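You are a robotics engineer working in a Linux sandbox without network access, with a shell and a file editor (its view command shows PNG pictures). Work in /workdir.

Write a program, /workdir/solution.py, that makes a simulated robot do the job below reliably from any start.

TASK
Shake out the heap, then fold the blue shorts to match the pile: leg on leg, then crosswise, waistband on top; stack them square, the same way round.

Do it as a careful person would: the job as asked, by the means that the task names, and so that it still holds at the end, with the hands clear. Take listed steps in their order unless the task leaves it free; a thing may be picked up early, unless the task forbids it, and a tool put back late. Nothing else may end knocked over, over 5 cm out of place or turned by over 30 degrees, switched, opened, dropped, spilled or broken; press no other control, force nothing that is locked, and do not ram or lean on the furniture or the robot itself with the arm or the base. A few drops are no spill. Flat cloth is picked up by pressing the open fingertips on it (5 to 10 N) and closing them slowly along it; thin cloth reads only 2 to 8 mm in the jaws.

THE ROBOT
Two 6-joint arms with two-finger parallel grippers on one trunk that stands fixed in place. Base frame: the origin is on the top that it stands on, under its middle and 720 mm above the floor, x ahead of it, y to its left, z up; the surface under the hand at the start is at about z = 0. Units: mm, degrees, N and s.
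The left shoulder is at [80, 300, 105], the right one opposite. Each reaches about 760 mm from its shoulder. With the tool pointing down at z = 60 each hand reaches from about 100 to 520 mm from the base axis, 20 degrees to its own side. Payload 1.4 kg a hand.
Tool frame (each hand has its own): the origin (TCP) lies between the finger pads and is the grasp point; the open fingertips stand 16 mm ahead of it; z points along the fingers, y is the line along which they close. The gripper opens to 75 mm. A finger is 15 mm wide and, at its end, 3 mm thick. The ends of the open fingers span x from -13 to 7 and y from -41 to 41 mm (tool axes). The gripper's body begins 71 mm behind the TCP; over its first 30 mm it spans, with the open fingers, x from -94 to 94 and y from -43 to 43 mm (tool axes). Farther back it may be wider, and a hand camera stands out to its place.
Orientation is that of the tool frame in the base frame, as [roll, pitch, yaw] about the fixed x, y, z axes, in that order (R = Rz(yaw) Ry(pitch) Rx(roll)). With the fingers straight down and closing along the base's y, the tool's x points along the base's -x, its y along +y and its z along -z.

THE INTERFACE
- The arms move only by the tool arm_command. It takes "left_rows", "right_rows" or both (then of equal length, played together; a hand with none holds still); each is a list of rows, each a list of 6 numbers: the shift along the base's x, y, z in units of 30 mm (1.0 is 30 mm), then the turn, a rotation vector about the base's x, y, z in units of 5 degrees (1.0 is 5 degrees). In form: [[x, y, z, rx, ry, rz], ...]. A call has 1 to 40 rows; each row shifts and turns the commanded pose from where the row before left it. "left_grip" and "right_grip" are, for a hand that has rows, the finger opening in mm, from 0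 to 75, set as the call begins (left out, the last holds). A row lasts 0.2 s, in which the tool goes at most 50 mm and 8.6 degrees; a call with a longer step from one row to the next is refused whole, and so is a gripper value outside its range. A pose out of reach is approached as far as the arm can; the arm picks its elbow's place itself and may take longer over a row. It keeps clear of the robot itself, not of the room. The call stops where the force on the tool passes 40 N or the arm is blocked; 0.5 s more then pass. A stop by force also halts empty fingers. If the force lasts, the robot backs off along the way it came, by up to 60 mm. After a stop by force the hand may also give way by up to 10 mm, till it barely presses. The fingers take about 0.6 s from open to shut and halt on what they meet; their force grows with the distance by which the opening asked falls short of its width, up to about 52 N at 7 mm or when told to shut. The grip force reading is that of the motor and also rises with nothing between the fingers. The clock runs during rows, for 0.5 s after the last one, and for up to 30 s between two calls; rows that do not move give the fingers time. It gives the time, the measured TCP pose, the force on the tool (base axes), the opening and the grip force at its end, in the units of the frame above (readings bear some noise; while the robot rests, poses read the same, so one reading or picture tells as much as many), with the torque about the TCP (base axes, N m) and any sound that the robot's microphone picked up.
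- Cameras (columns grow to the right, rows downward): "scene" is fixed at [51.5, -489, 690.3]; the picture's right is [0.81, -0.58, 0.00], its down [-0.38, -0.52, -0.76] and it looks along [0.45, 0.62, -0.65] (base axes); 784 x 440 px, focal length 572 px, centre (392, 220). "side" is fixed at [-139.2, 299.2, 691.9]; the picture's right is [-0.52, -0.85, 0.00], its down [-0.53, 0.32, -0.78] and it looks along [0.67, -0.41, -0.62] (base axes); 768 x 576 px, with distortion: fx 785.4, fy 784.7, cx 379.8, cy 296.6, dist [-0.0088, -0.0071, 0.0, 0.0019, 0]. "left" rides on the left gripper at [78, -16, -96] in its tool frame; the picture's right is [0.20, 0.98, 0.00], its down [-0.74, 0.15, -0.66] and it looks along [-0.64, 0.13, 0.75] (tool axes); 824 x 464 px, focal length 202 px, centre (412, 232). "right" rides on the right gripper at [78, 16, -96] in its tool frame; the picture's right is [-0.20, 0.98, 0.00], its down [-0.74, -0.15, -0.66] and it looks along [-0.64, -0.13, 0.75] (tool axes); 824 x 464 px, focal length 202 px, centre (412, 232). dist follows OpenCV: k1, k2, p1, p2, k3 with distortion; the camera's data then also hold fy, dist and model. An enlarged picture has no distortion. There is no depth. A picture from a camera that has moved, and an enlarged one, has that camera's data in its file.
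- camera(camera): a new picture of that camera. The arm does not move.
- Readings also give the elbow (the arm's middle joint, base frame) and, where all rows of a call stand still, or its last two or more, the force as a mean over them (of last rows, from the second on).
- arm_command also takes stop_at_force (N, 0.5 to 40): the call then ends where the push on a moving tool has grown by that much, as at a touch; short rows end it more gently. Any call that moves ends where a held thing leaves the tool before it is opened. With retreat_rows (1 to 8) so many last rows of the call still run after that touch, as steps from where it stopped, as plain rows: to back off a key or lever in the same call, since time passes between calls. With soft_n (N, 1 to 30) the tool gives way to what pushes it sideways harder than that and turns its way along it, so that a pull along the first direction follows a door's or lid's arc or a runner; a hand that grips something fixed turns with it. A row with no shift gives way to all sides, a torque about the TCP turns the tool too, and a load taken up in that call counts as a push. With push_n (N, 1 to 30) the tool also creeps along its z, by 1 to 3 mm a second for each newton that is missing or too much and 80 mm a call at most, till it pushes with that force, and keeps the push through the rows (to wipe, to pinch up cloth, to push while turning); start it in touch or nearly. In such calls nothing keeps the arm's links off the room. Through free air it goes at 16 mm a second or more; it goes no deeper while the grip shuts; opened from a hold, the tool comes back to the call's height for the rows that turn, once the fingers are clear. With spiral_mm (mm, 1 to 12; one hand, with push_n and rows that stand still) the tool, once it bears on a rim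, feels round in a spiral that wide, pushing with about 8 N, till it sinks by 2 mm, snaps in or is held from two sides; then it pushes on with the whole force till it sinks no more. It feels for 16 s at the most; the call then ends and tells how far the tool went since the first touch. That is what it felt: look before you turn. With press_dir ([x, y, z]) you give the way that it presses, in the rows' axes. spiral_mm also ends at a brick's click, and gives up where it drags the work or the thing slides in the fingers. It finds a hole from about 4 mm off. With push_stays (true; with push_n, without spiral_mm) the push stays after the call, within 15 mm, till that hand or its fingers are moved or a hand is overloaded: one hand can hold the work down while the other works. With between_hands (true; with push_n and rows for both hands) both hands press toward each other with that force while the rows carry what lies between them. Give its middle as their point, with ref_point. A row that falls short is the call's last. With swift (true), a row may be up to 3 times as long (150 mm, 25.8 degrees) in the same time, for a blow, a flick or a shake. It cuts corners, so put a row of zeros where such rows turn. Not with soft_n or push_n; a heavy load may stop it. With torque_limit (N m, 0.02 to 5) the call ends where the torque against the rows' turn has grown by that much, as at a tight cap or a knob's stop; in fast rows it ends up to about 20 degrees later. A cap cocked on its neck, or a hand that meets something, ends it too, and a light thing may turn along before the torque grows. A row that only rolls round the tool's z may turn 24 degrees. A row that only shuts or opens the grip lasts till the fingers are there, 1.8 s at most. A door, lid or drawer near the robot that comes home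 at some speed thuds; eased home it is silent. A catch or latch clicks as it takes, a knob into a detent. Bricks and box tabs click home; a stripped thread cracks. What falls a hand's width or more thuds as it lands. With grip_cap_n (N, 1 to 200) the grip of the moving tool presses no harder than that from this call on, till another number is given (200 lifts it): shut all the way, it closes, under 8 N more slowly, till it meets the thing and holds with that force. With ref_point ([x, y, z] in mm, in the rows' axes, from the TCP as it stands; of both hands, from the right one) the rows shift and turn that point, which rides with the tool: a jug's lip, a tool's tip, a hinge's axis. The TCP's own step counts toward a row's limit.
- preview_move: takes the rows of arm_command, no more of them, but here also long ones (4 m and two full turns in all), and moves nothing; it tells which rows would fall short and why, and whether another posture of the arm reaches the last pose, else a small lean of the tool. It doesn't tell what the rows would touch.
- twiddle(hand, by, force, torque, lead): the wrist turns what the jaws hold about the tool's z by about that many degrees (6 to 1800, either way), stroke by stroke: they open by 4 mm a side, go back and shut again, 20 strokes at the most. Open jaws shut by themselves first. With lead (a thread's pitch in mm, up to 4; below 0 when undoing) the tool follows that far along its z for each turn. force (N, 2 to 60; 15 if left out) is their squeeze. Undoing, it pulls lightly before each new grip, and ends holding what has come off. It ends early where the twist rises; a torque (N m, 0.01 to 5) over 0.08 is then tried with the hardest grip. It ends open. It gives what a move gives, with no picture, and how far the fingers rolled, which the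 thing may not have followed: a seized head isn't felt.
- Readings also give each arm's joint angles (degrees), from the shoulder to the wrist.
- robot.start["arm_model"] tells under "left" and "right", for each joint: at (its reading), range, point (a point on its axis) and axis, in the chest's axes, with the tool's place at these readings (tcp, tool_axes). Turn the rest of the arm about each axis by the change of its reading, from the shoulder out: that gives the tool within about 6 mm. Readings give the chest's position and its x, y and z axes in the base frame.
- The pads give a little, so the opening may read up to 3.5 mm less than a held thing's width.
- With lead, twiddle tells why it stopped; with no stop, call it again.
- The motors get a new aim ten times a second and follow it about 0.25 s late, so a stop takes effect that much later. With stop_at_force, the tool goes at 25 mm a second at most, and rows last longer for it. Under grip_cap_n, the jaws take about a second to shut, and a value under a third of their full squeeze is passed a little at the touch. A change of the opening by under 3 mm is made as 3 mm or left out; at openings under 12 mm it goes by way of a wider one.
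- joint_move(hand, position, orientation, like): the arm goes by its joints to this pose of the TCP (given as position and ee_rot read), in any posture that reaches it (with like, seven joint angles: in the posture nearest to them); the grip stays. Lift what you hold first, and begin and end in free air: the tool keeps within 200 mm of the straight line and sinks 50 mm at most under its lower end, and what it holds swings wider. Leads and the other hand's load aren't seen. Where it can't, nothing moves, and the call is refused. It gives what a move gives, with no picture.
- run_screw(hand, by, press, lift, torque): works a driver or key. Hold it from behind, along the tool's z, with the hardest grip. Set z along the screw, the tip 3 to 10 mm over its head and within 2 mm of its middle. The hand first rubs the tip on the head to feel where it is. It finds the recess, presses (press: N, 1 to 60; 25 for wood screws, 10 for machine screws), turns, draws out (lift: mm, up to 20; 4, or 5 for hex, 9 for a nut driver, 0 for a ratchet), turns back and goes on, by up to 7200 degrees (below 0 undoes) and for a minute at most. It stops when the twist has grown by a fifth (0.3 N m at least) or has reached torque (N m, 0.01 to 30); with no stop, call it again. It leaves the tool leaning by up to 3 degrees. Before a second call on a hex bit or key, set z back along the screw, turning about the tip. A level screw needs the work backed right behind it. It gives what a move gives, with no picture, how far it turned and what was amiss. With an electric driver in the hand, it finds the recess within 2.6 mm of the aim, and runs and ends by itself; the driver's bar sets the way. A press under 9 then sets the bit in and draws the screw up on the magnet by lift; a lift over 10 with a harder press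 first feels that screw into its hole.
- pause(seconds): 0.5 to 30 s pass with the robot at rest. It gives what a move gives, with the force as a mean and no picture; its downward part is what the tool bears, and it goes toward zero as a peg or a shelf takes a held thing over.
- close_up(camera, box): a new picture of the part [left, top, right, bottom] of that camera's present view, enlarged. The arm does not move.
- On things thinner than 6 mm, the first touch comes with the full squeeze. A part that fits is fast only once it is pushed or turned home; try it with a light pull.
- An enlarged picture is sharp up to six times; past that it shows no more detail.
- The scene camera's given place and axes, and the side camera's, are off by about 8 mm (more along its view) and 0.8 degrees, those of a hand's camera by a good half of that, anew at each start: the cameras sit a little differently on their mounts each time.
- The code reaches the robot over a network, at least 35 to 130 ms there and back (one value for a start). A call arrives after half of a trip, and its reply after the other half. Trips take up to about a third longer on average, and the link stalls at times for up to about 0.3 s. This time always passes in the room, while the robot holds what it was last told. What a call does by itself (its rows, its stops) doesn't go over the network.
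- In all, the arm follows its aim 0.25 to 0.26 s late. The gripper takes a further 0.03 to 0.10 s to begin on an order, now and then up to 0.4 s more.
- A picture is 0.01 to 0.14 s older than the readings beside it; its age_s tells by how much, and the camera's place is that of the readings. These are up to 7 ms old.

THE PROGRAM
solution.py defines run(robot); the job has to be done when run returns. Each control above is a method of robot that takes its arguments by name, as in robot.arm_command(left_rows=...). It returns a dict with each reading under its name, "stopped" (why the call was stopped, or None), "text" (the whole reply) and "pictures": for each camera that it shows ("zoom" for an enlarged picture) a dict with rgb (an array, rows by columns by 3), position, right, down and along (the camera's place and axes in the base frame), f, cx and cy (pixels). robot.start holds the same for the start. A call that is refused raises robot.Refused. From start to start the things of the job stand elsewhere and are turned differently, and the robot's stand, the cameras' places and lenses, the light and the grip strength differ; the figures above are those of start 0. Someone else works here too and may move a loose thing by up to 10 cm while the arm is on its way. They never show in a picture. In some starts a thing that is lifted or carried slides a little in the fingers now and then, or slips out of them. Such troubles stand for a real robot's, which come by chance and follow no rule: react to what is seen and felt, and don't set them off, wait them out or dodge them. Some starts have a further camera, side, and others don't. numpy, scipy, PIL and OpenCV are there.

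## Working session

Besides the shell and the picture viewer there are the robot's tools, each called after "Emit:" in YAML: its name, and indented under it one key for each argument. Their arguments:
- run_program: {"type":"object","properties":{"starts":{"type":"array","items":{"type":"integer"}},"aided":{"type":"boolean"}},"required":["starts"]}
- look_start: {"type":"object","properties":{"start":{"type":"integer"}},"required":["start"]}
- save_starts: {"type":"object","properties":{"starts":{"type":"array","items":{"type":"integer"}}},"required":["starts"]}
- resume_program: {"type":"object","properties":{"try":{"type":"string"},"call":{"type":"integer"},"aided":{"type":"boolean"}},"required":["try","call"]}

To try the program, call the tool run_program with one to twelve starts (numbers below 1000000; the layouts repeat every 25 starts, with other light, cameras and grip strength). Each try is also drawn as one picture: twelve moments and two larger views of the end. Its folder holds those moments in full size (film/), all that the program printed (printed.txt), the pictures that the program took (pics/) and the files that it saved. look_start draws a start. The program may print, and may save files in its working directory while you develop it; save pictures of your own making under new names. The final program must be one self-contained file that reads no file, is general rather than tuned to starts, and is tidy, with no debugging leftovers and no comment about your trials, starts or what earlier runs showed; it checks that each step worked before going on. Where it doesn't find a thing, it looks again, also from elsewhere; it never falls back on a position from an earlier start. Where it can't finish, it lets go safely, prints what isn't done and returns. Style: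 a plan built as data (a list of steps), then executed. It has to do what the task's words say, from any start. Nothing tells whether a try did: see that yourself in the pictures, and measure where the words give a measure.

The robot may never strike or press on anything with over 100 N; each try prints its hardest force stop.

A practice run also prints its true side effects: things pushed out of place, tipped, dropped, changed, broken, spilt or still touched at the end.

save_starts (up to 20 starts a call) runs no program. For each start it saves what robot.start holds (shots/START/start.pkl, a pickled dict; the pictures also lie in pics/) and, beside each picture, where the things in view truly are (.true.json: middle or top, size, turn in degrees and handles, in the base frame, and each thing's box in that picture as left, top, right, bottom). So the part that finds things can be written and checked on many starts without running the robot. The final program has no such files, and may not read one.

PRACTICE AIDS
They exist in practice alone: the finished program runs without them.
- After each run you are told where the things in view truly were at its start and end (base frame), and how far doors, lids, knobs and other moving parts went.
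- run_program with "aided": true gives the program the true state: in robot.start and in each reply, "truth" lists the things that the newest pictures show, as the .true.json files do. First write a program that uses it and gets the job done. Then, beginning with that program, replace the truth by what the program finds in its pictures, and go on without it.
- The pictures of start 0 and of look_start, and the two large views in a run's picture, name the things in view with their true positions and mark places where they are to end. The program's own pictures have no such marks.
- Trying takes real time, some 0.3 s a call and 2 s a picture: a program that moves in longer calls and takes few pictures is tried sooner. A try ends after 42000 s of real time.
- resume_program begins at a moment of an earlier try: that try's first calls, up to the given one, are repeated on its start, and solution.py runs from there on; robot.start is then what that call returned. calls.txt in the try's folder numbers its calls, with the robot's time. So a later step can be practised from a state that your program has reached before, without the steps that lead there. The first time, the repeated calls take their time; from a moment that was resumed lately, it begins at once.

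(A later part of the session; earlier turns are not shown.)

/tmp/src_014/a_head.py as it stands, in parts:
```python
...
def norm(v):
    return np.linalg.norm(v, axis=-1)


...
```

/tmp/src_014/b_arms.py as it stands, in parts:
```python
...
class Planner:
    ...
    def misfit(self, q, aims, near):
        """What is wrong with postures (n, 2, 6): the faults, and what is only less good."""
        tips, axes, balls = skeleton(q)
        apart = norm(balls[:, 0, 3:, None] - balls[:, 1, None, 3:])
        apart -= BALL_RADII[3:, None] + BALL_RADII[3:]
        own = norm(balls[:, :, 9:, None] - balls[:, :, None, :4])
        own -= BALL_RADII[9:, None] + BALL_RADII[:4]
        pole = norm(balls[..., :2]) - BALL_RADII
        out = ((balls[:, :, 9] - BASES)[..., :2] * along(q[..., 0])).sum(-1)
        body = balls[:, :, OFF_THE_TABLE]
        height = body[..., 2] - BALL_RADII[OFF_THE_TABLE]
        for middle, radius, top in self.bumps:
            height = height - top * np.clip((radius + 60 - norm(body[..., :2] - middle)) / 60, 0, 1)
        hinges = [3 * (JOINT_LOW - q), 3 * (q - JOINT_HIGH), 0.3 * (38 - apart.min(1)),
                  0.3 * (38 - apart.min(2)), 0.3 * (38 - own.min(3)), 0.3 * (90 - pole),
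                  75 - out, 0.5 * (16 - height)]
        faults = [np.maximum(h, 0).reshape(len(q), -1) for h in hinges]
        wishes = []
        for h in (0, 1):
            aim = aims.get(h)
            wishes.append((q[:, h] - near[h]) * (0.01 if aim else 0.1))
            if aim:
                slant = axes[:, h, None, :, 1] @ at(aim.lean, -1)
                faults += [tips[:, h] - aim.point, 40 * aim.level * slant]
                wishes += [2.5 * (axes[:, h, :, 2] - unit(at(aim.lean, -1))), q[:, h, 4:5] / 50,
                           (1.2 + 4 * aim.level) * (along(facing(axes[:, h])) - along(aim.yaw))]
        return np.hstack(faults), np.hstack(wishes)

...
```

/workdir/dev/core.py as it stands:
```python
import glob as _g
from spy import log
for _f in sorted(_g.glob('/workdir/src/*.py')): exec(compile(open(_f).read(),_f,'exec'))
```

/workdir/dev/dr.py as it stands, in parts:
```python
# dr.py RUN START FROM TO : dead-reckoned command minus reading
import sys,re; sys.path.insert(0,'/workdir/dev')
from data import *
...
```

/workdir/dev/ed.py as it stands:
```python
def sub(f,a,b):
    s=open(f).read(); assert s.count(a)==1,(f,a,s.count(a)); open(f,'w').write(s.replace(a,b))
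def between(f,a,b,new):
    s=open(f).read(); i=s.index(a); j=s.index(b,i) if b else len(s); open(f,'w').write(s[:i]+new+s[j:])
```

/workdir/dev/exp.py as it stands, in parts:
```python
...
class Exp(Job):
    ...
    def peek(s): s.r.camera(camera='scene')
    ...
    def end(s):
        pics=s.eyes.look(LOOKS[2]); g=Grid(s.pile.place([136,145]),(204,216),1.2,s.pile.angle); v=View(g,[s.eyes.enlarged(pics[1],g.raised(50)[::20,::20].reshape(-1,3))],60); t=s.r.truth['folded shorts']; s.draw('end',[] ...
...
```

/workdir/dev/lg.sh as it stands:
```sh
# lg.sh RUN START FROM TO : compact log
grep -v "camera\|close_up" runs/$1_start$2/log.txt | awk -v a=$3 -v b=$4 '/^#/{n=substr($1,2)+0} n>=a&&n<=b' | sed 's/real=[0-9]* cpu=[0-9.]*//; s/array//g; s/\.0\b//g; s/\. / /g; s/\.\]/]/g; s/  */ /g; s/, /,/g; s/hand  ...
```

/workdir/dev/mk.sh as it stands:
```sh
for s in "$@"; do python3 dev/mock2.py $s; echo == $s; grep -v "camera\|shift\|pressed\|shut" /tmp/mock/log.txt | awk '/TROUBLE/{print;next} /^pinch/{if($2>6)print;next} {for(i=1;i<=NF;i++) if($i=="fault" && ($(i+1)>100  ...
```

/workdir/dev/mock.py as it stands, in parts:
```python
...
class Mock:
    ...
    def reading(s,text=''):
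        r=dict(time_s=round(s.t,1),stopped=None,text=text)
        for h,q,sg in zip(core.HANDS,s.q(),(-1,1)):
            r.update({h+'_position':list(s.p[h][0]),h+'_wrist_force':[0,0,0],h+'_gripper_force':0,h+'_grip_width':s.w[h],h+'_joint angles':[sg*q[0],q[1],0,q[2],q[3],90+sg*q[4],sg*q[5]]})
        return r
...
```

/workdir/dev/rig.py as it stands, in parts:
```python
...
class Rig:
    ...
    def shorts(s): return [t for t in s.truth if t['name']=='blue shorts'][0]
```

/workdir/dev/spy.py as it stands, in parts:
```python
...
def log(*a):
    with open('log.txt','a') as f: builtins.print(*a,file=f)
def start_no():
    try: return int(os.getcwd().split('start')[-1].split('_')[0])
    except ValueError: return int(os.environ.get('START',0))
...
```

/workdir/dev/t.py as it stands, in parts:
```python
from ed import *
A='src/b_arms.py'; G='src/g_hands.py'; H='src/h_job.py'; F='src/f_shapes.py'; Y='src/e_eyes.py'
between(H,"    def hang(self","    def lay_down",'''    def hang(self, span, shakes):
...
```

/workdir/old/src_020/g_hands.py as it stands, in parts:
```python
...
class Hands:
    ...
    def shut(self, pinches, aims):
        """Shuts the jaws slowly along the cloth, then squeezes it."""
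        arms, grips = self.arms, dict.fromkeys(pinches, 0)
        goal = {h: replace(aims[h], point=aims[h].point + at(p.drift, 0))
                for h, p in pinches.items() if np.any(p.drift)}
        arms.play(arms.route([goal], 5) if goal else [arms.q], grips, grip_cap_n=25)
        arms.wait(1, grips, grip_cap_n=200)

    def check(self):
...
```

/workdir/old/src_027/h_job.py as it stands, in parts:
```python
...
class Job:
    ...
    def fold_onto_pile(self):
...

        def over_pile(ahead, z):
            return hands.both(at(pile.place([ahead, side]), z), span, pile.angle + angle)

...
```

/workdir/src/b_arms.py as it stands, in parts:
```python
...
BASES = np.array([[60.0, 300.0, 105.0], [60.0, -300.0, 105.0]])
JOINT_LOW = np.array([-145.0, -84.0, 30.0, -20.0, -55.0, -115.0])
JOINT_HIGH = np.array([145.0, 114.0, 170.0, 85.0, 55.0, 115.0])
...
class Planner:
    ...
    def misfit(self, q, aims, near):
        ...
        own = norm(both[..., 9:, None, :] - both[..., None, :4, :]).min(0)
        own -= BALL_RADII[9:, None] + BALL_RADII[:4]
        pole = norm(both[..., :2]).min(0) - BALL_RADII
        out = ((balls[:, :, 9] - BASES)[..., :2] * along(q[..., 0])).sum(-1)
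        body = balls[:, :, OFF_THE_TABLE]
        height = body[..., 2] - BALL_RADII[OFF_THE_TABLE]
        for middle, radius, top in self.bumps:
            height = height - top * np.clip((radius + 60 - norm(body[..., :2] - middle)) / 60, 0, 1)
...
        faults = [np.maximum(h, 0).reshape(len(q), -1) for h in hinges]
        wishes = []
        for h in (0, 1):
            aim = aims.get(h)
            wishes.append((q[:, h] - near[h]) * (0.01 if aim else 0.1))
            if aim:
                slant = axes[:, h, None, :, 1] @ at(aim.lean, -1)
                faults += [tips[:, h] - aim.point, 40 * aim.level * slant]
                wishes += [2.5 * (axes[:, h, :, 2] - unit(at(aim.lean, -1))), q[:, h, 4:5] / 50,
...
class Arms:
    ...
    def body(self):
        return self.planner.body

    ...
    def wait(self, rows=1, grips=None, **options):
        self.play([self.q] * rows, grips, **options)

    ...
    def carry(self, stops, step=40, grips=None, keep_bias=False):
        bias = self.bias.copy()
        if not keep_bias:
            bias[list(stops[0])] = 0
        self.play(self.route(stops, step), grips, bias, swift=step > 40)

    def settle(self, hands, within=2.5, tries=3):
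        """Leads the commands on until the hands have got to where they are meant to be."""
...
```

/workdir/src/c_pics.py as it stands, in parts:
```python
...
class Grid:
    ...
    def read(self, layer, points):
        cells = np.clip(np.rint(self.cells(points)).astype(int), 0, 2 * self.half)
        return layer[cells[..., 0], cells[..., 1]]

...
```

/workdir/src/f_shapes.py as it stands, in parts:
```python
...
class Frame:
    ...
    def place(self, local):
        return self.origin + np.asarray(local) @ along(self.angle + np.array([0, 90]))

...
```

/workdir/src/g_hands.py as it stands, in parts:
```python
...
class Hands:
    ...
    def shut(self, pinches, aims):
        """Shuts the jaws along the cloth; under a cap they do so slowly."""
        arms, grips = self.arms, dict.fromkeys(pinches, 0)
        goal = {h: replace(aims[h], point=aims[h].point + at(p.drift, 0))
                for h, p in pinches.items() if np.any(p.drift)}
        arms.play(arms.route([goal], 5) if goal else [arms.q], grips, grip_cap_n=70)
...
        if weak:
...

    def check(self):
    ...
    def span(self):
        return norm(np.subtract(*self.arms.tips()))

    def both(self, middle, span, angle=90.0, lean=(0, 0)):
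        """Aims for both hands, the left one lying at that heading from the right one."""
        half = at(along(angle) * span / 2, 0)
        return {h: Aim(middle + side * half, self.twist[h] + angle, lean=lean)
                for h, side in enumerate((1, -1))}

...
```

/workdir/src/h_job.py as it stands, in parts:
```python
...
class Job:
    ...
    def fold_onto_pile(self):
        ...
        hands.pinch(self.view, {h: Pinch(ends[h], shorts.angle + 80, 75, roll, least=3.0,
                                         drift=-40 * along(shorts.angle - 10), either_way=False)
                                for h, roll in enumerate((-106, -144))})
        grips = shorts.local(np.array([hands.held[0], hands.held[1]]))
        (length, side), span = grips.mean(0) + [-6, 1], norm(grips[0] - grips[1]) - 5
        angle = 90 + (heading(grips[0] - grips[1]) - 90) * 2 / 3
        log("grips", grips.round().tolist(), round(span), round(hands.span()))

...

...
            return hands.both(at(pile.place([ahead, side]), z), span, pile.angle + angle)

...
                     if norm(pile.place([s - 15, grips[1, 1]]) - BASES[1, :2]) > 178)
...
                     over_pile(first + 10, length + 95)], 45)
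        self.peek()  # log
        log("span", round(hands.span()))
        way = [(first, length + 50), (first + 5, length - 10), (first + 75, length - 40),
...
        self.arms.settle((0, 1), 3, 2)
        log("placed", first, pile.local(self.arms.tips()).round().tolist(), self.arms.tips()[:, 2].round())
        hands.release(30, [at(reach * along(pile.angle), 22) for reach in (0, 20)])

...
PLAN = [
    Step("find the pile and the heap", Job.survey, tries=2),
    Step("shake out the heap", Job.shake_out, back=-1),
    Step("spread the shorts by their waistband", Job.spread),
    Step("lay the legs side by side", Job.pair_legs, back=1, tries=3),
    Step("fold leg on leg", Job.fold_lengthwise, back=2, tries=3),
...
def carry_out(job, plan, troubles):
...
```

Emit:
run_program:
  starts: [22,47,72]
  aided: true

```text
start 22: the program ran to its end; ended at 11 s after 8 calls; force stops 0; side effects: none; picture: runs/029_start22/film.png
truly, at the start (base frame, mm): blue shorts middle [293.0, -215.0, 34.0], its own corners (two of the hem, then the upper outer ends) [[322.0, -252.0, 1.0], [396.0, -144.0, 1.0], [313.0, -81.0, 5.0], [201.0, -181.0, 2.0]], the middle of its top edge [324.0, -143.0, 1.0], 18% lying open
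truly, at the end (base frame, mm): blue shorts middle [293.0, -215.0, 34.0], its own corners (two of the hem, then the upper outer ends) [[322.0, -252.0, 1.0], [396.0, -144.0, 1.0], [313.0, -81.0, 5.0], [201.0, -181.0, 2.0]], the middle of its top edge [324.0, -143.0, 1.0], 18% lying open

start 47: the program ran to its end; ended at 12 s after 8 calls; force stops 0; side effects: none; picture: runs/029_start47/film.png
truly, at the start (base frame, mm): blue shorts middle [293.0, -215.0, 34.0], its own corners (two of the hem, then the upper outer ends) [[322.0, -252.0, 1.0], [396.0, -144.0, 1.0], [313.0, -81.0, 5.0], [201.0, -181.0, 2.0]], the middle of its top edge [324.0, -143.0, 1.0], 18% lying open
truly, at the end (base frame, mm): blue shorts middle [293.0, -215.0, 34.0], its own corners (two of the hem, then the upper outer ends) [[322.0, -252.0, 1.0], [396.0, -144.0, 1.0], [313.0, -81.0, 5.0], [201.0, -181.0, 2.0]], the middle of its top edge [324.0, -143.0, 1.0], 18% lying open

start 72: the program ran to its end; ended at 12 s after 8 calls; force stops 0; side effects: none; picture: runs/029_start72/film.png
truly, at the start (base frame, mm): blue shorts middle [293.0, -215.0, 34.0], its own corners (two of the hem, then the upper outer ends) [[322.0, -252.0, 1.0], [396.0, -144.0, 1.0], [313.0, -81.0, 5.0], [201.0, -181.0, 2.0]], the middle of its top edge [324.0, -143.0, 1.0], 18% lying open
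truly, at the end (base frame, mm): blue shorts middle [293.0, -215.0, 34.0], its own corners (two of the hem, then the upper outer ends) [[322.0, -252.0, 1.0], [396.0, -144.0, 1.0], [313.0, -81.0, 5.0], [201.0, -181.0, 2.0]], the middle of its top edge [324.0, -143.0, 1.0], 18% lying open
```

```bash
cd /workdir; for s in 22 47 72; do sh dev/lg.sh 029 $s 2 99 300; done
```

```text
#2 t=3.7 1 L[254 177 487] F[1 2 -1] w75/0 R[418 -296 395] F[0 1 0] w75/0 n[324 -143 1] 
every row is in reach
#3 t=8.8 22 {'left_grip': 60,'right_grip': 75} L[212 67 75] F[-0 0 2] w60/0 R[434 95 90] F[-2 -1 0] w75/0 n[324 -143 1] 
Q [52.8 52.5 39.7 76.2 6.6 -113.1]
every row is in reach
#4 t=10.4 4 L[214 66 48] F[-1 -0 1] w60/0 R[441 98 60] F[-3 -3 -1] w75/0 n[324 -143 1] 
Q [50.9 59.7 31.5 79.8 1.3 -113.9]
every row is in reach
#5 t=11.4 2 L[213 68 40] F[-1 -1 0] w60/0 R[420 71 28] F[0 1 0] w75/0 n[324 -143 1] 
Q [50.5 60.7 35.5 84.5 0.5 -114.5]
#2 t=3.8 1 L[253 179 487] F[-0 0 -1] w75/0 R[418 -295 397] F[0 0 -1] w75/0 n[324 -143 1] 
every row is in reach
#3 t=8.9 0 {'right_grip': 75} L[252 179 487] F[0 1 0] w75/0 R[436 94 91] F[0 0 0] w75/0 n[324 -143 1] 
Q [52.5 52 40.5 75.5 6.1 -113.1]
every row is in reach
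#4 t=10.4 0 L[252 179 487] F[-1 0 -2] w75/0 R[444 98 61] F[-1 -2 -0] w75/0 n[324 -143 1] 
Q [50.7 59.9 30.7 79.9 1.5 -114.3]
every row is in reach
#5 t=11.7 0 L[252 179 487] F[1 1 -2] w75/0 R[419 70 29] F[-0 -2 -1] w75/0 n[324 -143 1] 
Q [50.5 60.4 35.8 84.9 0.4 -114.6]
#2 t=3.9 1 L[252 182 490] F[0 1 -0] w74.9/0 R[419 -296 394] F[0 1 0] w74.9/0 n[324 -143 1] 
every row is in reach
#3 t=9 22 {'left_grip': 60,'right_grip': 75} L[211 66 75] F[1 -0 1] w60.1/0 R[434 95 78] F[-3 -4 -1] w74.9/0 n[324 -143 1] 
Q [53.1 54.8 38 76.7 7.1 -108.6]
every row is in reach
#4 t=10.7 4 L[214 67 47] F[-1 -0 1] w60.1/0 R[438 95 44] F[-1 -0 -1] w74.9/0 n[324 -143 1] 
Q [51.5 65.7 23 84.9 2.7 -108.8]
every row is in reach
#5 t=11.7 2 L[214 67 41] F[-1 0 2] w60.1/0 R[419 70 22] F[2 2 1] w74.9/0 n[324 -143 1] 
Q [51 63.9 30.8 87 1.7 -109.5]
```

```bash
cd /workdir && python3 - <<'E'
import sys; sys.path.insert(0,'dev')
from ed import *
sub('src/g_hands.py',"        arms.wait(1, grips, grip_cap_n=200)\n","""        # Capped jaws may come to rest with a light squeeze: those are eased and shut anew.
        weak = [h for h in grips if arms.reading[HANDS[h] + "_gripper_force"] < 24]
        arms.wait(1, dict.fromkeys(weak, 13), grip_cap_n=200)
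        if weak:
            arms.wait(1, grips)
""")
sub('src/b_arms.py',"""        hinges = [3 * (JOINT_LOW - q), 3 * (q - JOINT_HIGH), 0.3 * (38 - apart.min(1)),
                  0.3 * (38 - apart.min(2)), 0.3 * (38 - own.min(3)), 0.3 * (90 - pole),
                  75 - out, 0.5 * (16 - height)]
""","""        angles = np.array([q, q + self.body.errors])
        hinges = [3 * (JOINT_LOW - angles.min(0)), 3 * (angles.max(0) - JOINT_HIGH),
                  0.3 * (38 - apart.min(1)), 0.3 * (38 - apart.min(2)), 0.3 * (38 - own.min(3)),
                  0.3 * (90 - pole), 75 - out, 0.5 * (16 - height)]
""")
between('src/h_job.py',"        def over_pile(ahead, z):","        self.arms.settle((0, 1), 3, 2)","""        taut = span + self.V["pull"]  # slack between the hands would let the hems curl inward

        def over_pile(ahead, z, span=taut):
            return hands.both(at(pile.place([ahead, side]), z), span, pile.angle + angle)

        first = next(s for s in range(10, 200, 5)
                     if norm(pile.place([s - 15, grips[1, 1]]) - BASES[1, :2]) > 178)
        hands.carry([hands.both(at(ends.mean(0), 110), taut, shorts.angle + angle),
                     hands.both(at(ends.mean(0), 340), taut, shorts.angle + angle + 10),
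                     hands.both(at(self.desk.place([300, -240]), length + 115), taut, pile.angle + 70),
                     over_pile(first + 10, length + 95)], 45)
        self.peek()  # log
        log("span", round(hands.span()))
        way = [(first, length + 50), (first + 5, length - 10), (first + 75, length - 40),
               (length - 30, 105), (length, 66, span)]
""")
E
cat > solution.py <<'E'
import sys; sys.path.insert(0,'/workdir/dev')
from exp import *
STARTS=list(range(250,262))
def run(robot):
    k=STARTS.index(start_no()); j=Exp(robot)
    j.V=dict(pull=[25,50][k%2]); log('VARIANT',j.V)
    carry_out(j,PLAN,(Trouble,robot.Refused))
    if 'placed' in open('log.txt').read(): j.end()
E
sh dev/mk.sh 251 253 259 2>&1 | tail -30
```

```text
    carry_out(j,PLAN,(Trouble,robot.Refused))
    ~~~~~~~~~^^^^^^^^^^^^^^^^^^^^^^^^^^^^^^^^
  File "/workdir/src/h_job.py", line 286, in carry_out
    step.action(job)
    ~~~~~~~~~~~^^^^^
  File "/workdir/dev/mock2.py", line 13, in survey
    s.arms.planner.bumps[2:]=[(c,180,45)]; s.desk=Frame(np.array([0,c[1]+410]),0); s.grid=Grid(s.desk.place([400,0]),(340,360),2.); s.arms.travel(LOOKS[0])
                                                                                                                                    ~~~~~~~~~~~~~^^^^^^^^^^
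  File "/workdir/src/b_arms.py", line 263, in travel
    self.play(path + [goal], grips, np.zeros((2, 6)), swift=True)
    ~~~~~~~~~^^^^^^^^^^^^^^^^^^^^^^^^^^^^^^^^^^^^^^^^^^^^^^^^^^^^
  File "/workdir/src/b_arms.py", line 215, in play
    reached = goals[self.send(way[:41], options)]
                    ~~~~~~~~~^^^^^^^^^^^^^^^^^^^
  File "/workdir/src/b_arms.py", line 231, in send
    self.reading = self.robot.arm_command(**call, **options)
                   ~~~~~~~~~~~~~~~~~~~~~~^^^^^^^^^^^^^^^^^^^
  File "/workdir/dev/spy.py", line 19, in call
    r=getattr(s.r,name)(**kw); s.n+=1; s.keep(r); s.dump(name,kw,r)
  File "/workdir/dev/mock.py", line 24, in arm_command
    s.t+=.2; os.environ.get("V") and s.pl.cost(s.q(),{})[0]>60 and min(s.p[h][0][2] for h in s.p)>0 and print(round(s.t,1),round(s.pl.cost(s.q(),{})[0]),s.q().round().tolist(),[s.p[h][0].round().tolist() for h in s.p]); worst=max(worst,s.pl.cost(s.q(),{})[0]*(min(s.p[h][0][2] for h in s.p)>0)); jump=max(jump,abs(s.q()-q0).max())
                                                                                                                                                                                                                                            ~~~~~~~~~^^^^^^^^^^
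  File "/workdir/src/b_arms.py", line 126, in cost
    faults, wishes = self.misfit(q[None], aims, q)
                     ~~~~~~~~~~~^^^^^^^^^^^^^^^^^^
  File "/workdir/src/b_arms.py", line 90, in misfit
    angles = np.array([q, q + self.body.errors])
                              ^^^^^^^^^^^^^^^^
AttributeError: 'function' object has no attribute 'errors'
== 259
```

```bash
cd /workdir && cat dev/mock.py
```

```text
import sys,os,pickle,json,glob,numpy as np; sys.path.insert(0,'/workdir/dev')
from kin import Kin,Rot
import core
class Refused(Exception): pass
class Mock:
    Refused=Refused
    def __init__(s,n):
        s.start=pickle.load(open(f'/workdir/shots/{n}/start.pkl','rb')); s.k={h:Kin(h) for h in core.HANDS}; s.t=0; s.w={h:75 for h in core.HANDS}
        s.p={h:(np.array(s.start[h+'_position']),Rot.from_euler('xyz',s.start[h+'_ee_rot'],degrees=True).as_matrix()) for h in core.HANDS}
        s.truth=s.start['truth']=sum([json.load(open(f))['things'] for f in glob.glob(f'/workdir/shots/{n}/pics/*.true.json')],[]); s.pl=core.Planner(core.skeleton)
    def q(s): return np.array([s.k[h].ik(*s.p[h]) for h in core.HANDS])
    def reading(s,text=''):
        r=dict(time_s=round(s.t,1),stopped=None,text=text)
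        for h,q,sg in zip(core.HANDS,s.q(),(-1,1)):
            r.update({h+'_position':list(s.p[h][0]),h+'_wrist_force':[0,0,0],h+'_gripper_force':0,h+'_grip_width':s.w[h],h+'_joint angles':[sg*q[0],q[1],0,q[2],q[3],90+sg*q[4],sg*q[5]]})
        return r
    def arm_command(s,**kw):
        worst=0; jump=0; assert len(kw['left_rows'])<=40
        for rows in zip(kw['left_rows'],kw['right_rows']):
            q0=s.q()
            for h,row in zip(core.HANDS,np.array(rows)):
                f=3 if kw.get('swift') else 1; assert np.linalg.norm(row[:3])*30<=50*f and np.linalg.norm(row[3:])*5<=8.6*f
                s.p[h]=(s.p[h][0]+row[:3]*30,Rot.from_rotvec(row[3:]*5,degrees=True).as_matrix()@s.p[h][1]); s.w[h]=max(4,kw.get(h+'_grip',s.w[h]))
            s.t+=.2; os.environ.get("V") and s.pl.cost(s.q(),{})[0]>60 and min(s.p[h][0][2] for h in s.p)>0 and print(round(s.t,1),round(s.pl.cost(s.q(),{})[0]),s.q().round().tolist(),[s.p[h][0].round().tolist() for h in s.p]); worst=max(worst,s.pl.cost(s.q(),{})[0]*(min(s.p[h][0][2] for h in s.p)>0)); jump=max(jump,abs(s.q()-q0).max())
        s.t+=.6
        return s.reading(f'fault {worst:.1f} jump {jump:.0f} q {s.q().round().astype(int).tolist()}')
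    def camera(s,camera):
        p=dict(s.start['pictures'][camera])
        if camera in core.HANDS:
            R0=Rot.from_euler('xyz',s.start[camera+'_ee_rot'],degrees=True).as_matrix(); P,R=s.p[camera]; D=R@R0.T
            p['position']=P+D@(np.array(p['position'])-s.start[camera+'_position'])
            for k in('right','down','along'): p[k]=D@p[k]
        return dict(pictures={camera:p},truth=s.truth)
    def close_up(s,camera,box): return dict(pictures={'zoom':s.camera(camera)['pictures'][camera]},truth=s.truth)
if __name__=='__main__':
    os.environ['START']=sys.argv[1]; os.makedirs('/tmp/mock',exist_ok=True); os.chdir('/tmp/mock'); open('log.txt','w')
    sys.path.insert(0,'/workdir'); import solution; solution.run(Mock(int(sys.argv[1])%25))
```

```bash
cd /workdir && sed -i 's/core.Planner(core.skeleton)/core.Planner(core.Body(core.PARKED))/; s/_gripper_force.:0/_gripper_force'"'"':50/' dev/mock.py && sh dev/mk.sh 251 253 259 2>&1 | tail -20 | cut -c1-220
```

```text
The shorts lie folded on the pile.
== 251
pinch 7.6 [[-47.0, -24.0, 149.0, 34.0, -18.0, -40.0], [55.0, 68.0, 30.0, 52.0, 26.0, 37.0]] {0: (array([220., 169.,   0.]), 0, -4), 1: (array([453., 170.,   0.]), 0, 11)}
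#68 t=132.6 real=10 cpu=0.13 10 {'swift': True, 'left_grip': 75, 'right_grip': 75} L[251. 180. 486.]  w75/50 R[ 415. -295.  408.]  w75/50 n[177 169   0]  fault 14.5 jump 31 q [[-24, -21, 53, 83, -4, -87], [-26, 5, 61, 82
pinch 9.6 [[-24.0, 35.0, 83.0, 51.0, -4.0, -23.0], [72.0, 32.0, 90.0, 45.0, 31.0, 66.0]] {0: (array([448., 127.,   0.]), 0, 0), 1: (array([249., 101.,   0.]), 0, 3)}
The shorts lie folded on the pile.
== 253
pinch 12.0 [[-31.0, 36.0, 83.0, 39.0, -11.0, -26.0], [65.0, 21.0, 107.0, 34.0, 28.0, 56.0]] {0: (array([476.,  65.,   0.]), 0, -3), 1: (array([277.,  39.,   0.]), 0, 4)}
The shorts lie folded on the pile.
== 259
pinch 11.9 [[-31.0, 35.0, 84.0, 38.0, -11.0, -26.0], [65.0, 22.0, 106.0, 35.0, 29.0, 57.0]] {0: (array([476.,  68.,   0.]), 0, -3), 1: (array([277.,  42.,   0.]), 0, 4)}
```

Emit:
run_program:
  starts: [250,251,252,253,254,255,256,257,258,259,260,261]
  aided: true

```text
start 250: the program ran to its end; ended at 227 s after 140 calls; force stops 0; side effects: none; picture: runs/030_start250/film.png
truly, at the start (base frame, mm): blue shorts middle [412.0, 127.0, 34.0], its own corners (two of the hem, then the upper outer ends) [[454.0, 108.0, 1.0], [472.0, 237.0, 1.0], [370.0, 257.0, 5.0], [314.0, 117.0, 2.0]], the middle of its top edge [407.0, 205.0, 1.0], 18% lying open; folded shorts middle [438.0, -299.0, 34.0], turned 93.0 degrees; folded shorts middle [457.0, -297.0, 18.0], turned 91.0 degrees; clothes board middle [443.0, -302.0, 5.0], turned 92.0 degrees
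truly, at the end (base frame, mm): blue shorts middle [319.0, -355.0, 60.0], its own corners (two of the hem, then the upper outer ends) [[317.0, -257.0, 14.0], [372.0, -226.0, 45.0], [257.0, -331.0, 5.0], [294.0, -313.0, 15.0]], the middle of its top edge [226.0, -458.0, 1.0], 20% lying open; table gas stove middle [80.0, -720.0, 50.0], turned -90.0 degrees; folded shorts middle [438.0, -299.0, 34.0], turned 93.0 degrees; folded shorts middle [457.0, -297.0, 18.0], turned 91.0 degrees; clothes board middle [443.0, -302.0, 5.0], turned 92.0 degrees; clay pot middle [450.0, -780.0, 43.0], turned 90.0 degrees
Could not have the stack square: an edge of the shorts lies 92 mm from the pile's.
Not done: have the stack square.

start 251: the program ran to its end; ended at 219 s after 120 calls; force stops 0; side effects: none; picture: runs/030_start251/film.png
truly, at the start (base frame, mm): blue shorts middle [326.0, 227.0, 34.0], its own corners (two of the hem, then the upper outer ends) [[363.0, 198.0, 1.0], [409.0, 320.0, 1.0], [314.0, 362.0, 5.0], [229.0, 239.0, 2.0]], the middle of its top edge [339.0, 304.0, 1.0], 18% lying open; folded shorts middle [329.0, -240.0, 34.0], turned 92.0 degrees; folded shorts middle [348.0, -238.0, 18.0], turned 90.0 degrees; clothes board middle [333.0, -244.0, 5.0], turned 91.0 degrees; clay pot middle [350.0, -680.0, 43.0], turned 90.0 degrees
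truly, at the end (base frame, mm): blue shorts middle [246.0, -252.0, 69.0], its own corners (two of the hem, then the upper outer ends) [[285.0, -155.0, 43.0], [327.0, -142.0, 44.0], [162.0, -225.0, 23.0], [254.0, -192.0, 48.0]], the middle of its top edge [226.0, -333.0, 43.0], 22% lying open; clay pot middle [350.0, -680.0, 43.0], turned 90.0 degrees; folded shorts middle [329.0, -240.0, 34.0], turned 92.0 degrees; folded shorts middle [348.0, -238.0, 18.0], turned 90.0 degrees; table gas stove middle [-20.0, -620.0, 50.0], turned -90.0 degrees; clothes board middle [333.0, -244.0, 5.0], turned 91.0 degrees
Could not have the stack square: an edge of the shorts lies 58 mm from the pile's.
Not done: have the stack square.

start 252: the program ran to its end; ended at 242 s after 148 calls; force stops 0; side effects: none; picture: runs/030_start252/film.png
truly, at the start (base frame, mm): blue shorts middle [334.0, 230.0, 34.0], its own corners (two of the hem, then the upper outer ends) [[379.0, 217.0, 1.0], [376.0, 347.0, 1.0], [272.0, 351.0, 5.0], [239.0, 205.0, 2.0]], the middle of its top edge [317.0, 306.0, 1.0], 18% lying open; folded shorts middle [357.0, -284.0, 34.0], turned 90.0 degrees; folded shorts middle [376.0, -281.0, 18.0], turned 88.0 degrees; clothes board middle [361.0, -287.0, 5.0], turned 89.0 degrees; clay pot middle [350.0, -680.0, 43.0], turned 90.0 degrees
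truly, at the end (base frame, mm): blue shorts middle [206.0, -256.0, 48.0], its own corners (two of the hem, then the upper outer ends) [[285.0, -150.0, 46.0], [349.0, -170.0, 44.0], [189.0, -200.0, 14.0], [243.0, -214.0, 33.0]], the middle of its top edge [204.0, -350.0, 15.0], 19% lying open; clay pot middle [350.0, -680.0, 43.0], turned 90.0 degrees; folded shorts middle [357.0, -284.0, 34.0], turned 90.0 degrees; folded shorts middle [376.0, -281.0, 18.0], turned 88.0 degrees; clothes board middle [361.0, -287.0, 5.0], turned 89.0 degrees; table gas stove middle [-20.0, -620.0, 50.0], turned -90.0 degrees
Could not have the stack square: an edge of the shorts lies 88 mm from the pile's.
Not done: have the stack square.

start 253: the program ran to its end; ended at 209 s after 118 calls; force stops 0; side effects: none; picture: runs/030_start253/film.png
truly, at the start (base frame, mm): blue shorts middle [431.0, 189.0, 34.0], its own corners (two of the hem, then the upper outer ends) [[478.0, 188.0, 1.0], [443.0, 313.0, 1.0], [342.0, 291.0, 5.0], [345.0, 141.0, 2.0]], the middle of its top edge [396.0, 259.0, 1.0], 18% lying open; folded shorts middle [391.0, -302.0, 34.0], turned 87.0 degrees; folded shorts middle [411.0, -306.0, 18.0], turned 84.0 degrees; clothes board middle [395.0, -306.0, 5.0], turned 85.0 degrees; clay pot middle [400.0, -730.0, 43.0], turned 90.0 degrees
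truly, at the end (base frame, mm): blue shorts middle [297.0, -347.0, 60.0], its own corners (two of the hem, then the upper outer ends) [[293.0, -220.0, 43.0], [341.0, -237.0, 48.0], [195.0, -315.0, 1.0], [276.0, -331.0, 43.0]], the middle of its top edge [165.0, -450.0, 2.0], 23% lying open; clay pot middle [400.0, -730.0, 43.0], turned 90.0 degrees; folded shorts middle [391.0, -302.0, 34.0], turned 87.0 degrees; table gas stove middle [30.0, -670.0, 50.0], turned -90.0 degrees; folded shorts middle [411.0, -306.0, 18.0], turned 84.0 degrees; clothes board middle [395.0, -306.0, 5.0], turned 85.0 degrees
truly, parts that move: table gas stove cartridge cover turns from 0 (shut) to 110 (open) degrees: -0 at the start, -0 to -0 on the way, -0 at the end
Could not have the stack square: an edge of the shorts lies 66 mm from the pile's.
Not done: have the stack square.

start 254: the program ran to its end; ended at 193 s after 109 calls; force stops 0; side effects: none; picture: runs/030_start254/film.png
truly, at the start (base frame, mm): blue shorts middle [409.0, 94.0, 34.0], its own corners (two of the hem, then the upper outer ends) [[453.0, 77.0, 1.0], [462.0, 207.0, 1.0], [358.0, 220.0, 5.0], [313.0, 77.0, 2.0]], the middle of its top edge [399.0, 171.0, 1.0], 18% lying open; folded shorts middle [433.0, -359.0, 34.0], turned 89.0 degrees; folded shorts middle [453.0, -360.0, 18.0], turned 86.0 degrees; clothes board middle [437.0, -363.0, 5.0], turned 88.0 degrees
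truly, at the end (base frame, mm): blue shorts middle [363.0, 73.0, 10.0], its own corners (two of the hem, then the upper outer ends) [[510.0, -187.0, 10.0], [401.0, 22.0, 1.0], [319.0, 311.0, 13.0], [354.0, 263.0, 14.0]], the middle of its top edge [192.0, 223.0, 16.0], 53% lying open; folded shorts middle [433.0, -359.0, 34.0], turned 89.0 degrees; folded shorts middle [453.0, -360.0, 18.0], turned 86.0 degrees; clothes board middle [437.0, -363.0, 5.0], turned 88.0 degrees
Could not fold leg on leg: the legs do not lie on each other.
Could not spread the shorts by their waistband: the waistband does not show.
Could not spread the shorts by their waistband: the waistband does not show.
Could not spread the shorts by their waistband: the waistband does not show.
Could not spread the shorts by their waistband: the waistband does not show.
Not done: spread the shorts by their waistband; lay the legs side by side; fold leg on leg; see where the pile is; fold crosswise onto the pile; have the stack square.

start 255: the program ran to its end; ended at 254 s after 141 calls; force stops 0; side effects: none; picture: runs/030_start255/film.png
truly, at the start (base frame, mm): blue shorts middle [441.0, 187.0, 34.0], its own corners (two of the hem, then the upper outer ends) [[485.0, 170.0, 1.0], [494.0, 299.0, 1.0], [391.0, 313.0, 5.0], [344.0, 171.0, 2.0]], the middle of its top edge [432.0, 264.0, 1.0], 18% lying open; folded shorts middle [404.0, -276.0, 34.0], turned 93.0 degrees; folded shorts middle [423.0, -274.0, 18.0], turned 90.0 degrees; clothes board middle [408.0, -280.0, 5.0], turned 92.0 degrees; clay pot middle [400.0, -730.0, 43.0], turned 90.0 degrees
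truly, at the end (base frame, mm): blue shorts middle [277.0, -302.0, 58.0], its own corners (two of the hem, then the upper outer ends) [[356.0, -188.0, 44.0], [389.0, -206.0, 43.0], [172.0, -256.0, 1.0], [306.0, -287.0, 43.0]], the middle of its top edge [207.0, -415.0, 2.0], 19% lying open; clay pot middle [400.0, -730.0, 43.0], turned 90.0 degrees; table gas stove middle [30.0, -670.0, 50.0], turned -90.0 degrees; folded shorts middle [404.0, -276.0, 34.0], turned 93.0 degrees; folded shorts middle [423.0, -274.0, 18.0], turned 90.0 degrees; clothes board middle [408.0, -280.0, 5.0], turned 92.0 degrees; table gas stove cartridge cover middle [22.0, -790.0, 92.0], turned to -0.0 degrees (shut 0.0, open 110.0)
truly, parts that move: table gas stove cartridge cover turns from 0 (shut) to 110 (open) degrees: -0 at the start, -0 to -0 on the way, -0 at the end
Could not have the stack square: an edge of the shorts lies 75 mm from the pile's.
Not done: have the stack square.

start 256: the program ran to its end; ended at 217 s after 139 calls; force stops 0; side effects: none; picture: runs/030_start256/film.png
truly, at the start (base frame, mm): blue shorts middle [399.0, 113.0, 34.0], its own corners (two of the hem, then the upper outer ends) [[440.0, 91.0, 1.0], [467.0, 218.0, 1.0], [367.0, 246.0, 5.0], [301.0, 111.0, 2.0]], the middle of its top edge [401.0, 191.0, 1.0], 18% lying open; folded shorts middle [441.0, -354.0, 34.0], turned 97.0 degrees; folded shorts middle [459.0, -355.0, 18.0], turned 94.0 degrees; clothes board middle [446.0, -358.0, 5.0], turned 96.0 degrees
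truly, at the end (base frame, mm): blue shorts middle [310.0, -374.0, 58.0], its own corners (two of the hem, then the upper outer ends) [[345.0, -264.0, 18.0], [415.0, -240.0, 43.0], [205.0, -311.0, 1.0], [305.0, -328.0, 36.0]], the middle of its top edge [209.0, -456.0, 2.0], 21% lying open; folded shorts middle [441.0, -354.0, 34.0], turned 97.0 degrees; table gas stove middle [80.0, -720.0, 50.0], turned -90.0 degrees; folded shorts middle [459.0, -355.0, 18.0], turned 94.0 degrees; clothes board middle [446.0, -358.0, 5.0], turned 96.0 degrees; clay pot middle [450.0, -780.0, 43.0], turned 90.0 degrees
Could not have the stack square: an edge of the shorts lies 87 mm from the pile's.
Not done: have the stack square.

start 257: the program ran to its end; ended at 192 s after 119 calls; force stops 0; side effects: guest short pants is still touched; picture: runs/030_start257/film.png
truly, at the start (base frame, mm): blue shorts middle [342.0, 94.0, 34.0], its own corners (two of the hem, then the upper outer ends) [[389.0, 92.0, 1.0], [355.0, 218.0, 1.0], [253.0, 197.0, 5.0], [256.0, 47.0, 2.0]], the middle of its top edge [308.0, 164.0, 1.0], 18% lying open; folded shorts middle [338.0, -361.0, 34.0], turned 94.0 degrees; folded shorts middle [357.0, -360.0, 18.0], turned 91.0 degrees; clothes board middle [342.0, -365.0, 5.0], turned 92.0 degrees
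truly, at the end (base frame, mm): blue shorts middle [219.0, -425.0, 58.0], its own corners (two of the hem, then the upper outer ends) [[246.0, -313.0, 45.0], [293.0, -319.0, 43.0], [147.0, -415.0, 6.0], [210.0, -404.0, 43.0]], the middle of its top edge [165.0, -559.0, 6.0], 22% lying open; folded shorts middle [338.0, -361.0, 34.0], turned 94.0 degrees; folded shorts middle [357.0, -360.0, 18.0], turned 91.0 degrees; clothes board middle [342.0, -365.0, 5.0], turned 92.0 degrees; clay pot middle [350.0, -780.0, 43.0], turned 90.0 degrees
Could not have the stack square: an edge of the shorts lies 91 mm from the pile's.
Not done: have the stack square.

start 258: the program ran to its end; ended at 229 s after 136 calls; force stops 0; side effects: none; picture: runs/030_start258/film.png
truly, at the start (base frame, mm): blue shorts middle [417.0, 89.0, 34.0], its own corners (two of the hem, then the upper outer ends) [[463.0, 81.0, 1.0], [446.0, 210.0, 1.0], [342.0, 202.0, 5.0], [325.0, 53.0, 2.0]], the middle of its top edge [391.0, 163.0, 1.0], 18% lying open; folded shorts middle [443.0, -360.0, 34.0], turned 95.0 degrees; folded shorts middle [462.0, -360.0, 18.0], turned 93.0 degrees; clothes board middle [448.0, -363.0, 5.0], turned 94.0 degrees
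truly, at the end (base frame, mm): blue shorts middle [306.0, -370.0, 57.0], its own corners (two of the hem, then the upper outer ends) [[413.0, -266.0, 49.0], [432.0, -277.0, 47.0], [212.0, -333.0, 2.0], [320.0, -310.0, 29.0]], the middle of its top edge [262.0, -467.0, 1.0], 19% lying open; folded shorts middle [443.0, -360.0, 34.0], turned 95.0 degrees; table gas stove middle [80.0, -720.0, 50.0], turned -90.0 degrees; folded shorts middle [462.0, -360.0, 18.0], turned 93.0 degrees; clothes board middle [448.0, -363.0, 5.0], turned 94.0 degrees; clay pot middle [450.0, -780.0, 43.0], turned 90.0 degrees
Could not have the stack square: an edge of the shorts lies 85 mm from the pile's.
Not done: have the stack square.

start 259: the program ran to its end; ended at 191 s after 116 calls; force stops 0; side effects: none; picture: runs/030_start259/film.png
truly, at the start (base frame, mm): blue shorts middle [402.0, 141.0, 34.0], its own corners (two of the hem, then the upper outer ends) [[440.0, 114.0, 1.0], [484.0, 236.0, 1.0], [388.0, 277.0, 5.0], [305.0, 152.0, 2.0]], the middle of its top edge [414.0, 219.0, 1.0], 18% lying open; folded shorts middle [449.0, -299.0, 34.0], turned 91.0 degrees; clothes board middle [453.0, -303.0, 5.0], turned 90.0 degrees
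truly, at the end (base frame, mm): blue shorts middle [315.0, -320.0, 50.0], its own corners (two of the hem, then the upper outer ends) [[358.0, -177.0, 23.0], [382.0, -204.0, 44.0], [249.0, -281.0, 6.0], [298.0, -273.0, 17.0]], the middle of its top edge [272.0, -446.0, 6.0], 20% lying open; table gas stove middle [80.0, -720.0, 50.0], turned -90.0 degrees; folded shorts middle [449.0, -299.0, 34.0], turned 91.0 degrees; folded shorts middle [469.0, -296.0, 18.0], turned 88.0 degrees; clay pot middle [450.0, -780.0, 43.0], turned 90.0 degrees
Could not have the stack square: an edge of the shorts lies 88 mm from the pile's.
Not done: have the stack square.

start 260: the program ran to its end; ended at 195 s after 120 calls; force stops 0; side effects: none; picture: runs/030_start260/film.png
truly, at the start (base frame, mm): blue shorts middle [437.0, 148.0, 34.0], its own corners (two of the hem, then the upper outer ends) [[476.0, 123.0, 1.0], [512.0, 248.0, 1.0], [414.0, 283.0, 5.0], [339.0, 153.0, 2.0]], the middle of its top edge [443.0, 226.0, 1.0], 18% lying open; folded shorts middle [450.0, -295.0, 34.0], turned 93.0 degrees; folded shorts middle [469.0, -293.0, 18.0], turned 90.0 degrees; clothes board middle [454.0, -298.0, 5.0], turned 92.0 degrees
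truly, at the end (base frame, mm): blue shorts middle [315.0, -326.0, 52.0], its own corners (two of the hem, then the upper outer ends) [[351.0, -191.0, 19.0], [397.0, -212.0, 44.0], [238.0, -301.0, 9.0], [337.0, -305.0, 43.0]], the middle of its top edge [291.0, -460.0, 13.0], 21% lying open; table gas stove middle [80.0, -720.0, 50.0], turned -90.0 degrees; folded shorts middle [450.0, -295.0, 34.0], turned 93.0 degrees; folded shorts middle [469.0, -293.0, 18.0], turned 90.0 degrees; clothes board middle [454.0, -298.0, 5.0], turned 92.0 degrees; clay pot middle [450.0, -780.0, 43.0], turned 90.0 degrees
Could not have the stack square: an edge of the shorts lies 87 mm from the pile's.
Not done: have the stack square.

start 261: the program ran to its end; ended at 214 s after 119 calls; force stops 0; side effects: none; picture: runs/030_start261/film.png
truly, at the start (base frame, mm): blue shorts middle [462.0, 167.0, 34.0], its own corners (two of the hem, then the upper outer ends) [[508.0, 167.0, 1.0], [471.0, 292.0, 1.0], [369.0, 267.0, 5.0], [377.0, 117.0, 2.0]], the middle of its top edge [425.0, 236.0, 1.0], 18% lying open; folded shorts middle [388.0, -271.0, 34.0], turned 94.0 degrees; clothes board middle [393.0, -274.0, 5.0], turned 93.0 degrees; clay pot middle [400.0, -730.0, 43.0], turned 90.0 degrees
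truly, at the end (base frame, mm): blue shorts middle [279.0, -245.0, 61.0], its own corners (two of the hem, then the upper outer ends) [[293.0, -131.0, 11.0], [353.0, -118.0, 40.0], [209.0, -222.0, 4.0], [262.0, -226.0, 39.0]], the middle of its top edge [225.0, -385.0, 11.0], 19% lying open; clay pot middle [400.0, -730.0, 43.0], turned 90.0 degrees; folded shorts middle [388.0, -271.0, 34.0], turned 94.0 degrees; folded shorts middle [407.0, -270.0, 18.0], turned 91.0 degrees; table gas stove middle [30.0, -670.0, 50.0], turned -90.0 degrees; clothes board middle [393.0, -274.0, 5.0], turned 93.0 degrees
Could not have the stack square: an edge of the shorts lies 63 mm from the pile's.
Not done: have the stack square.
```

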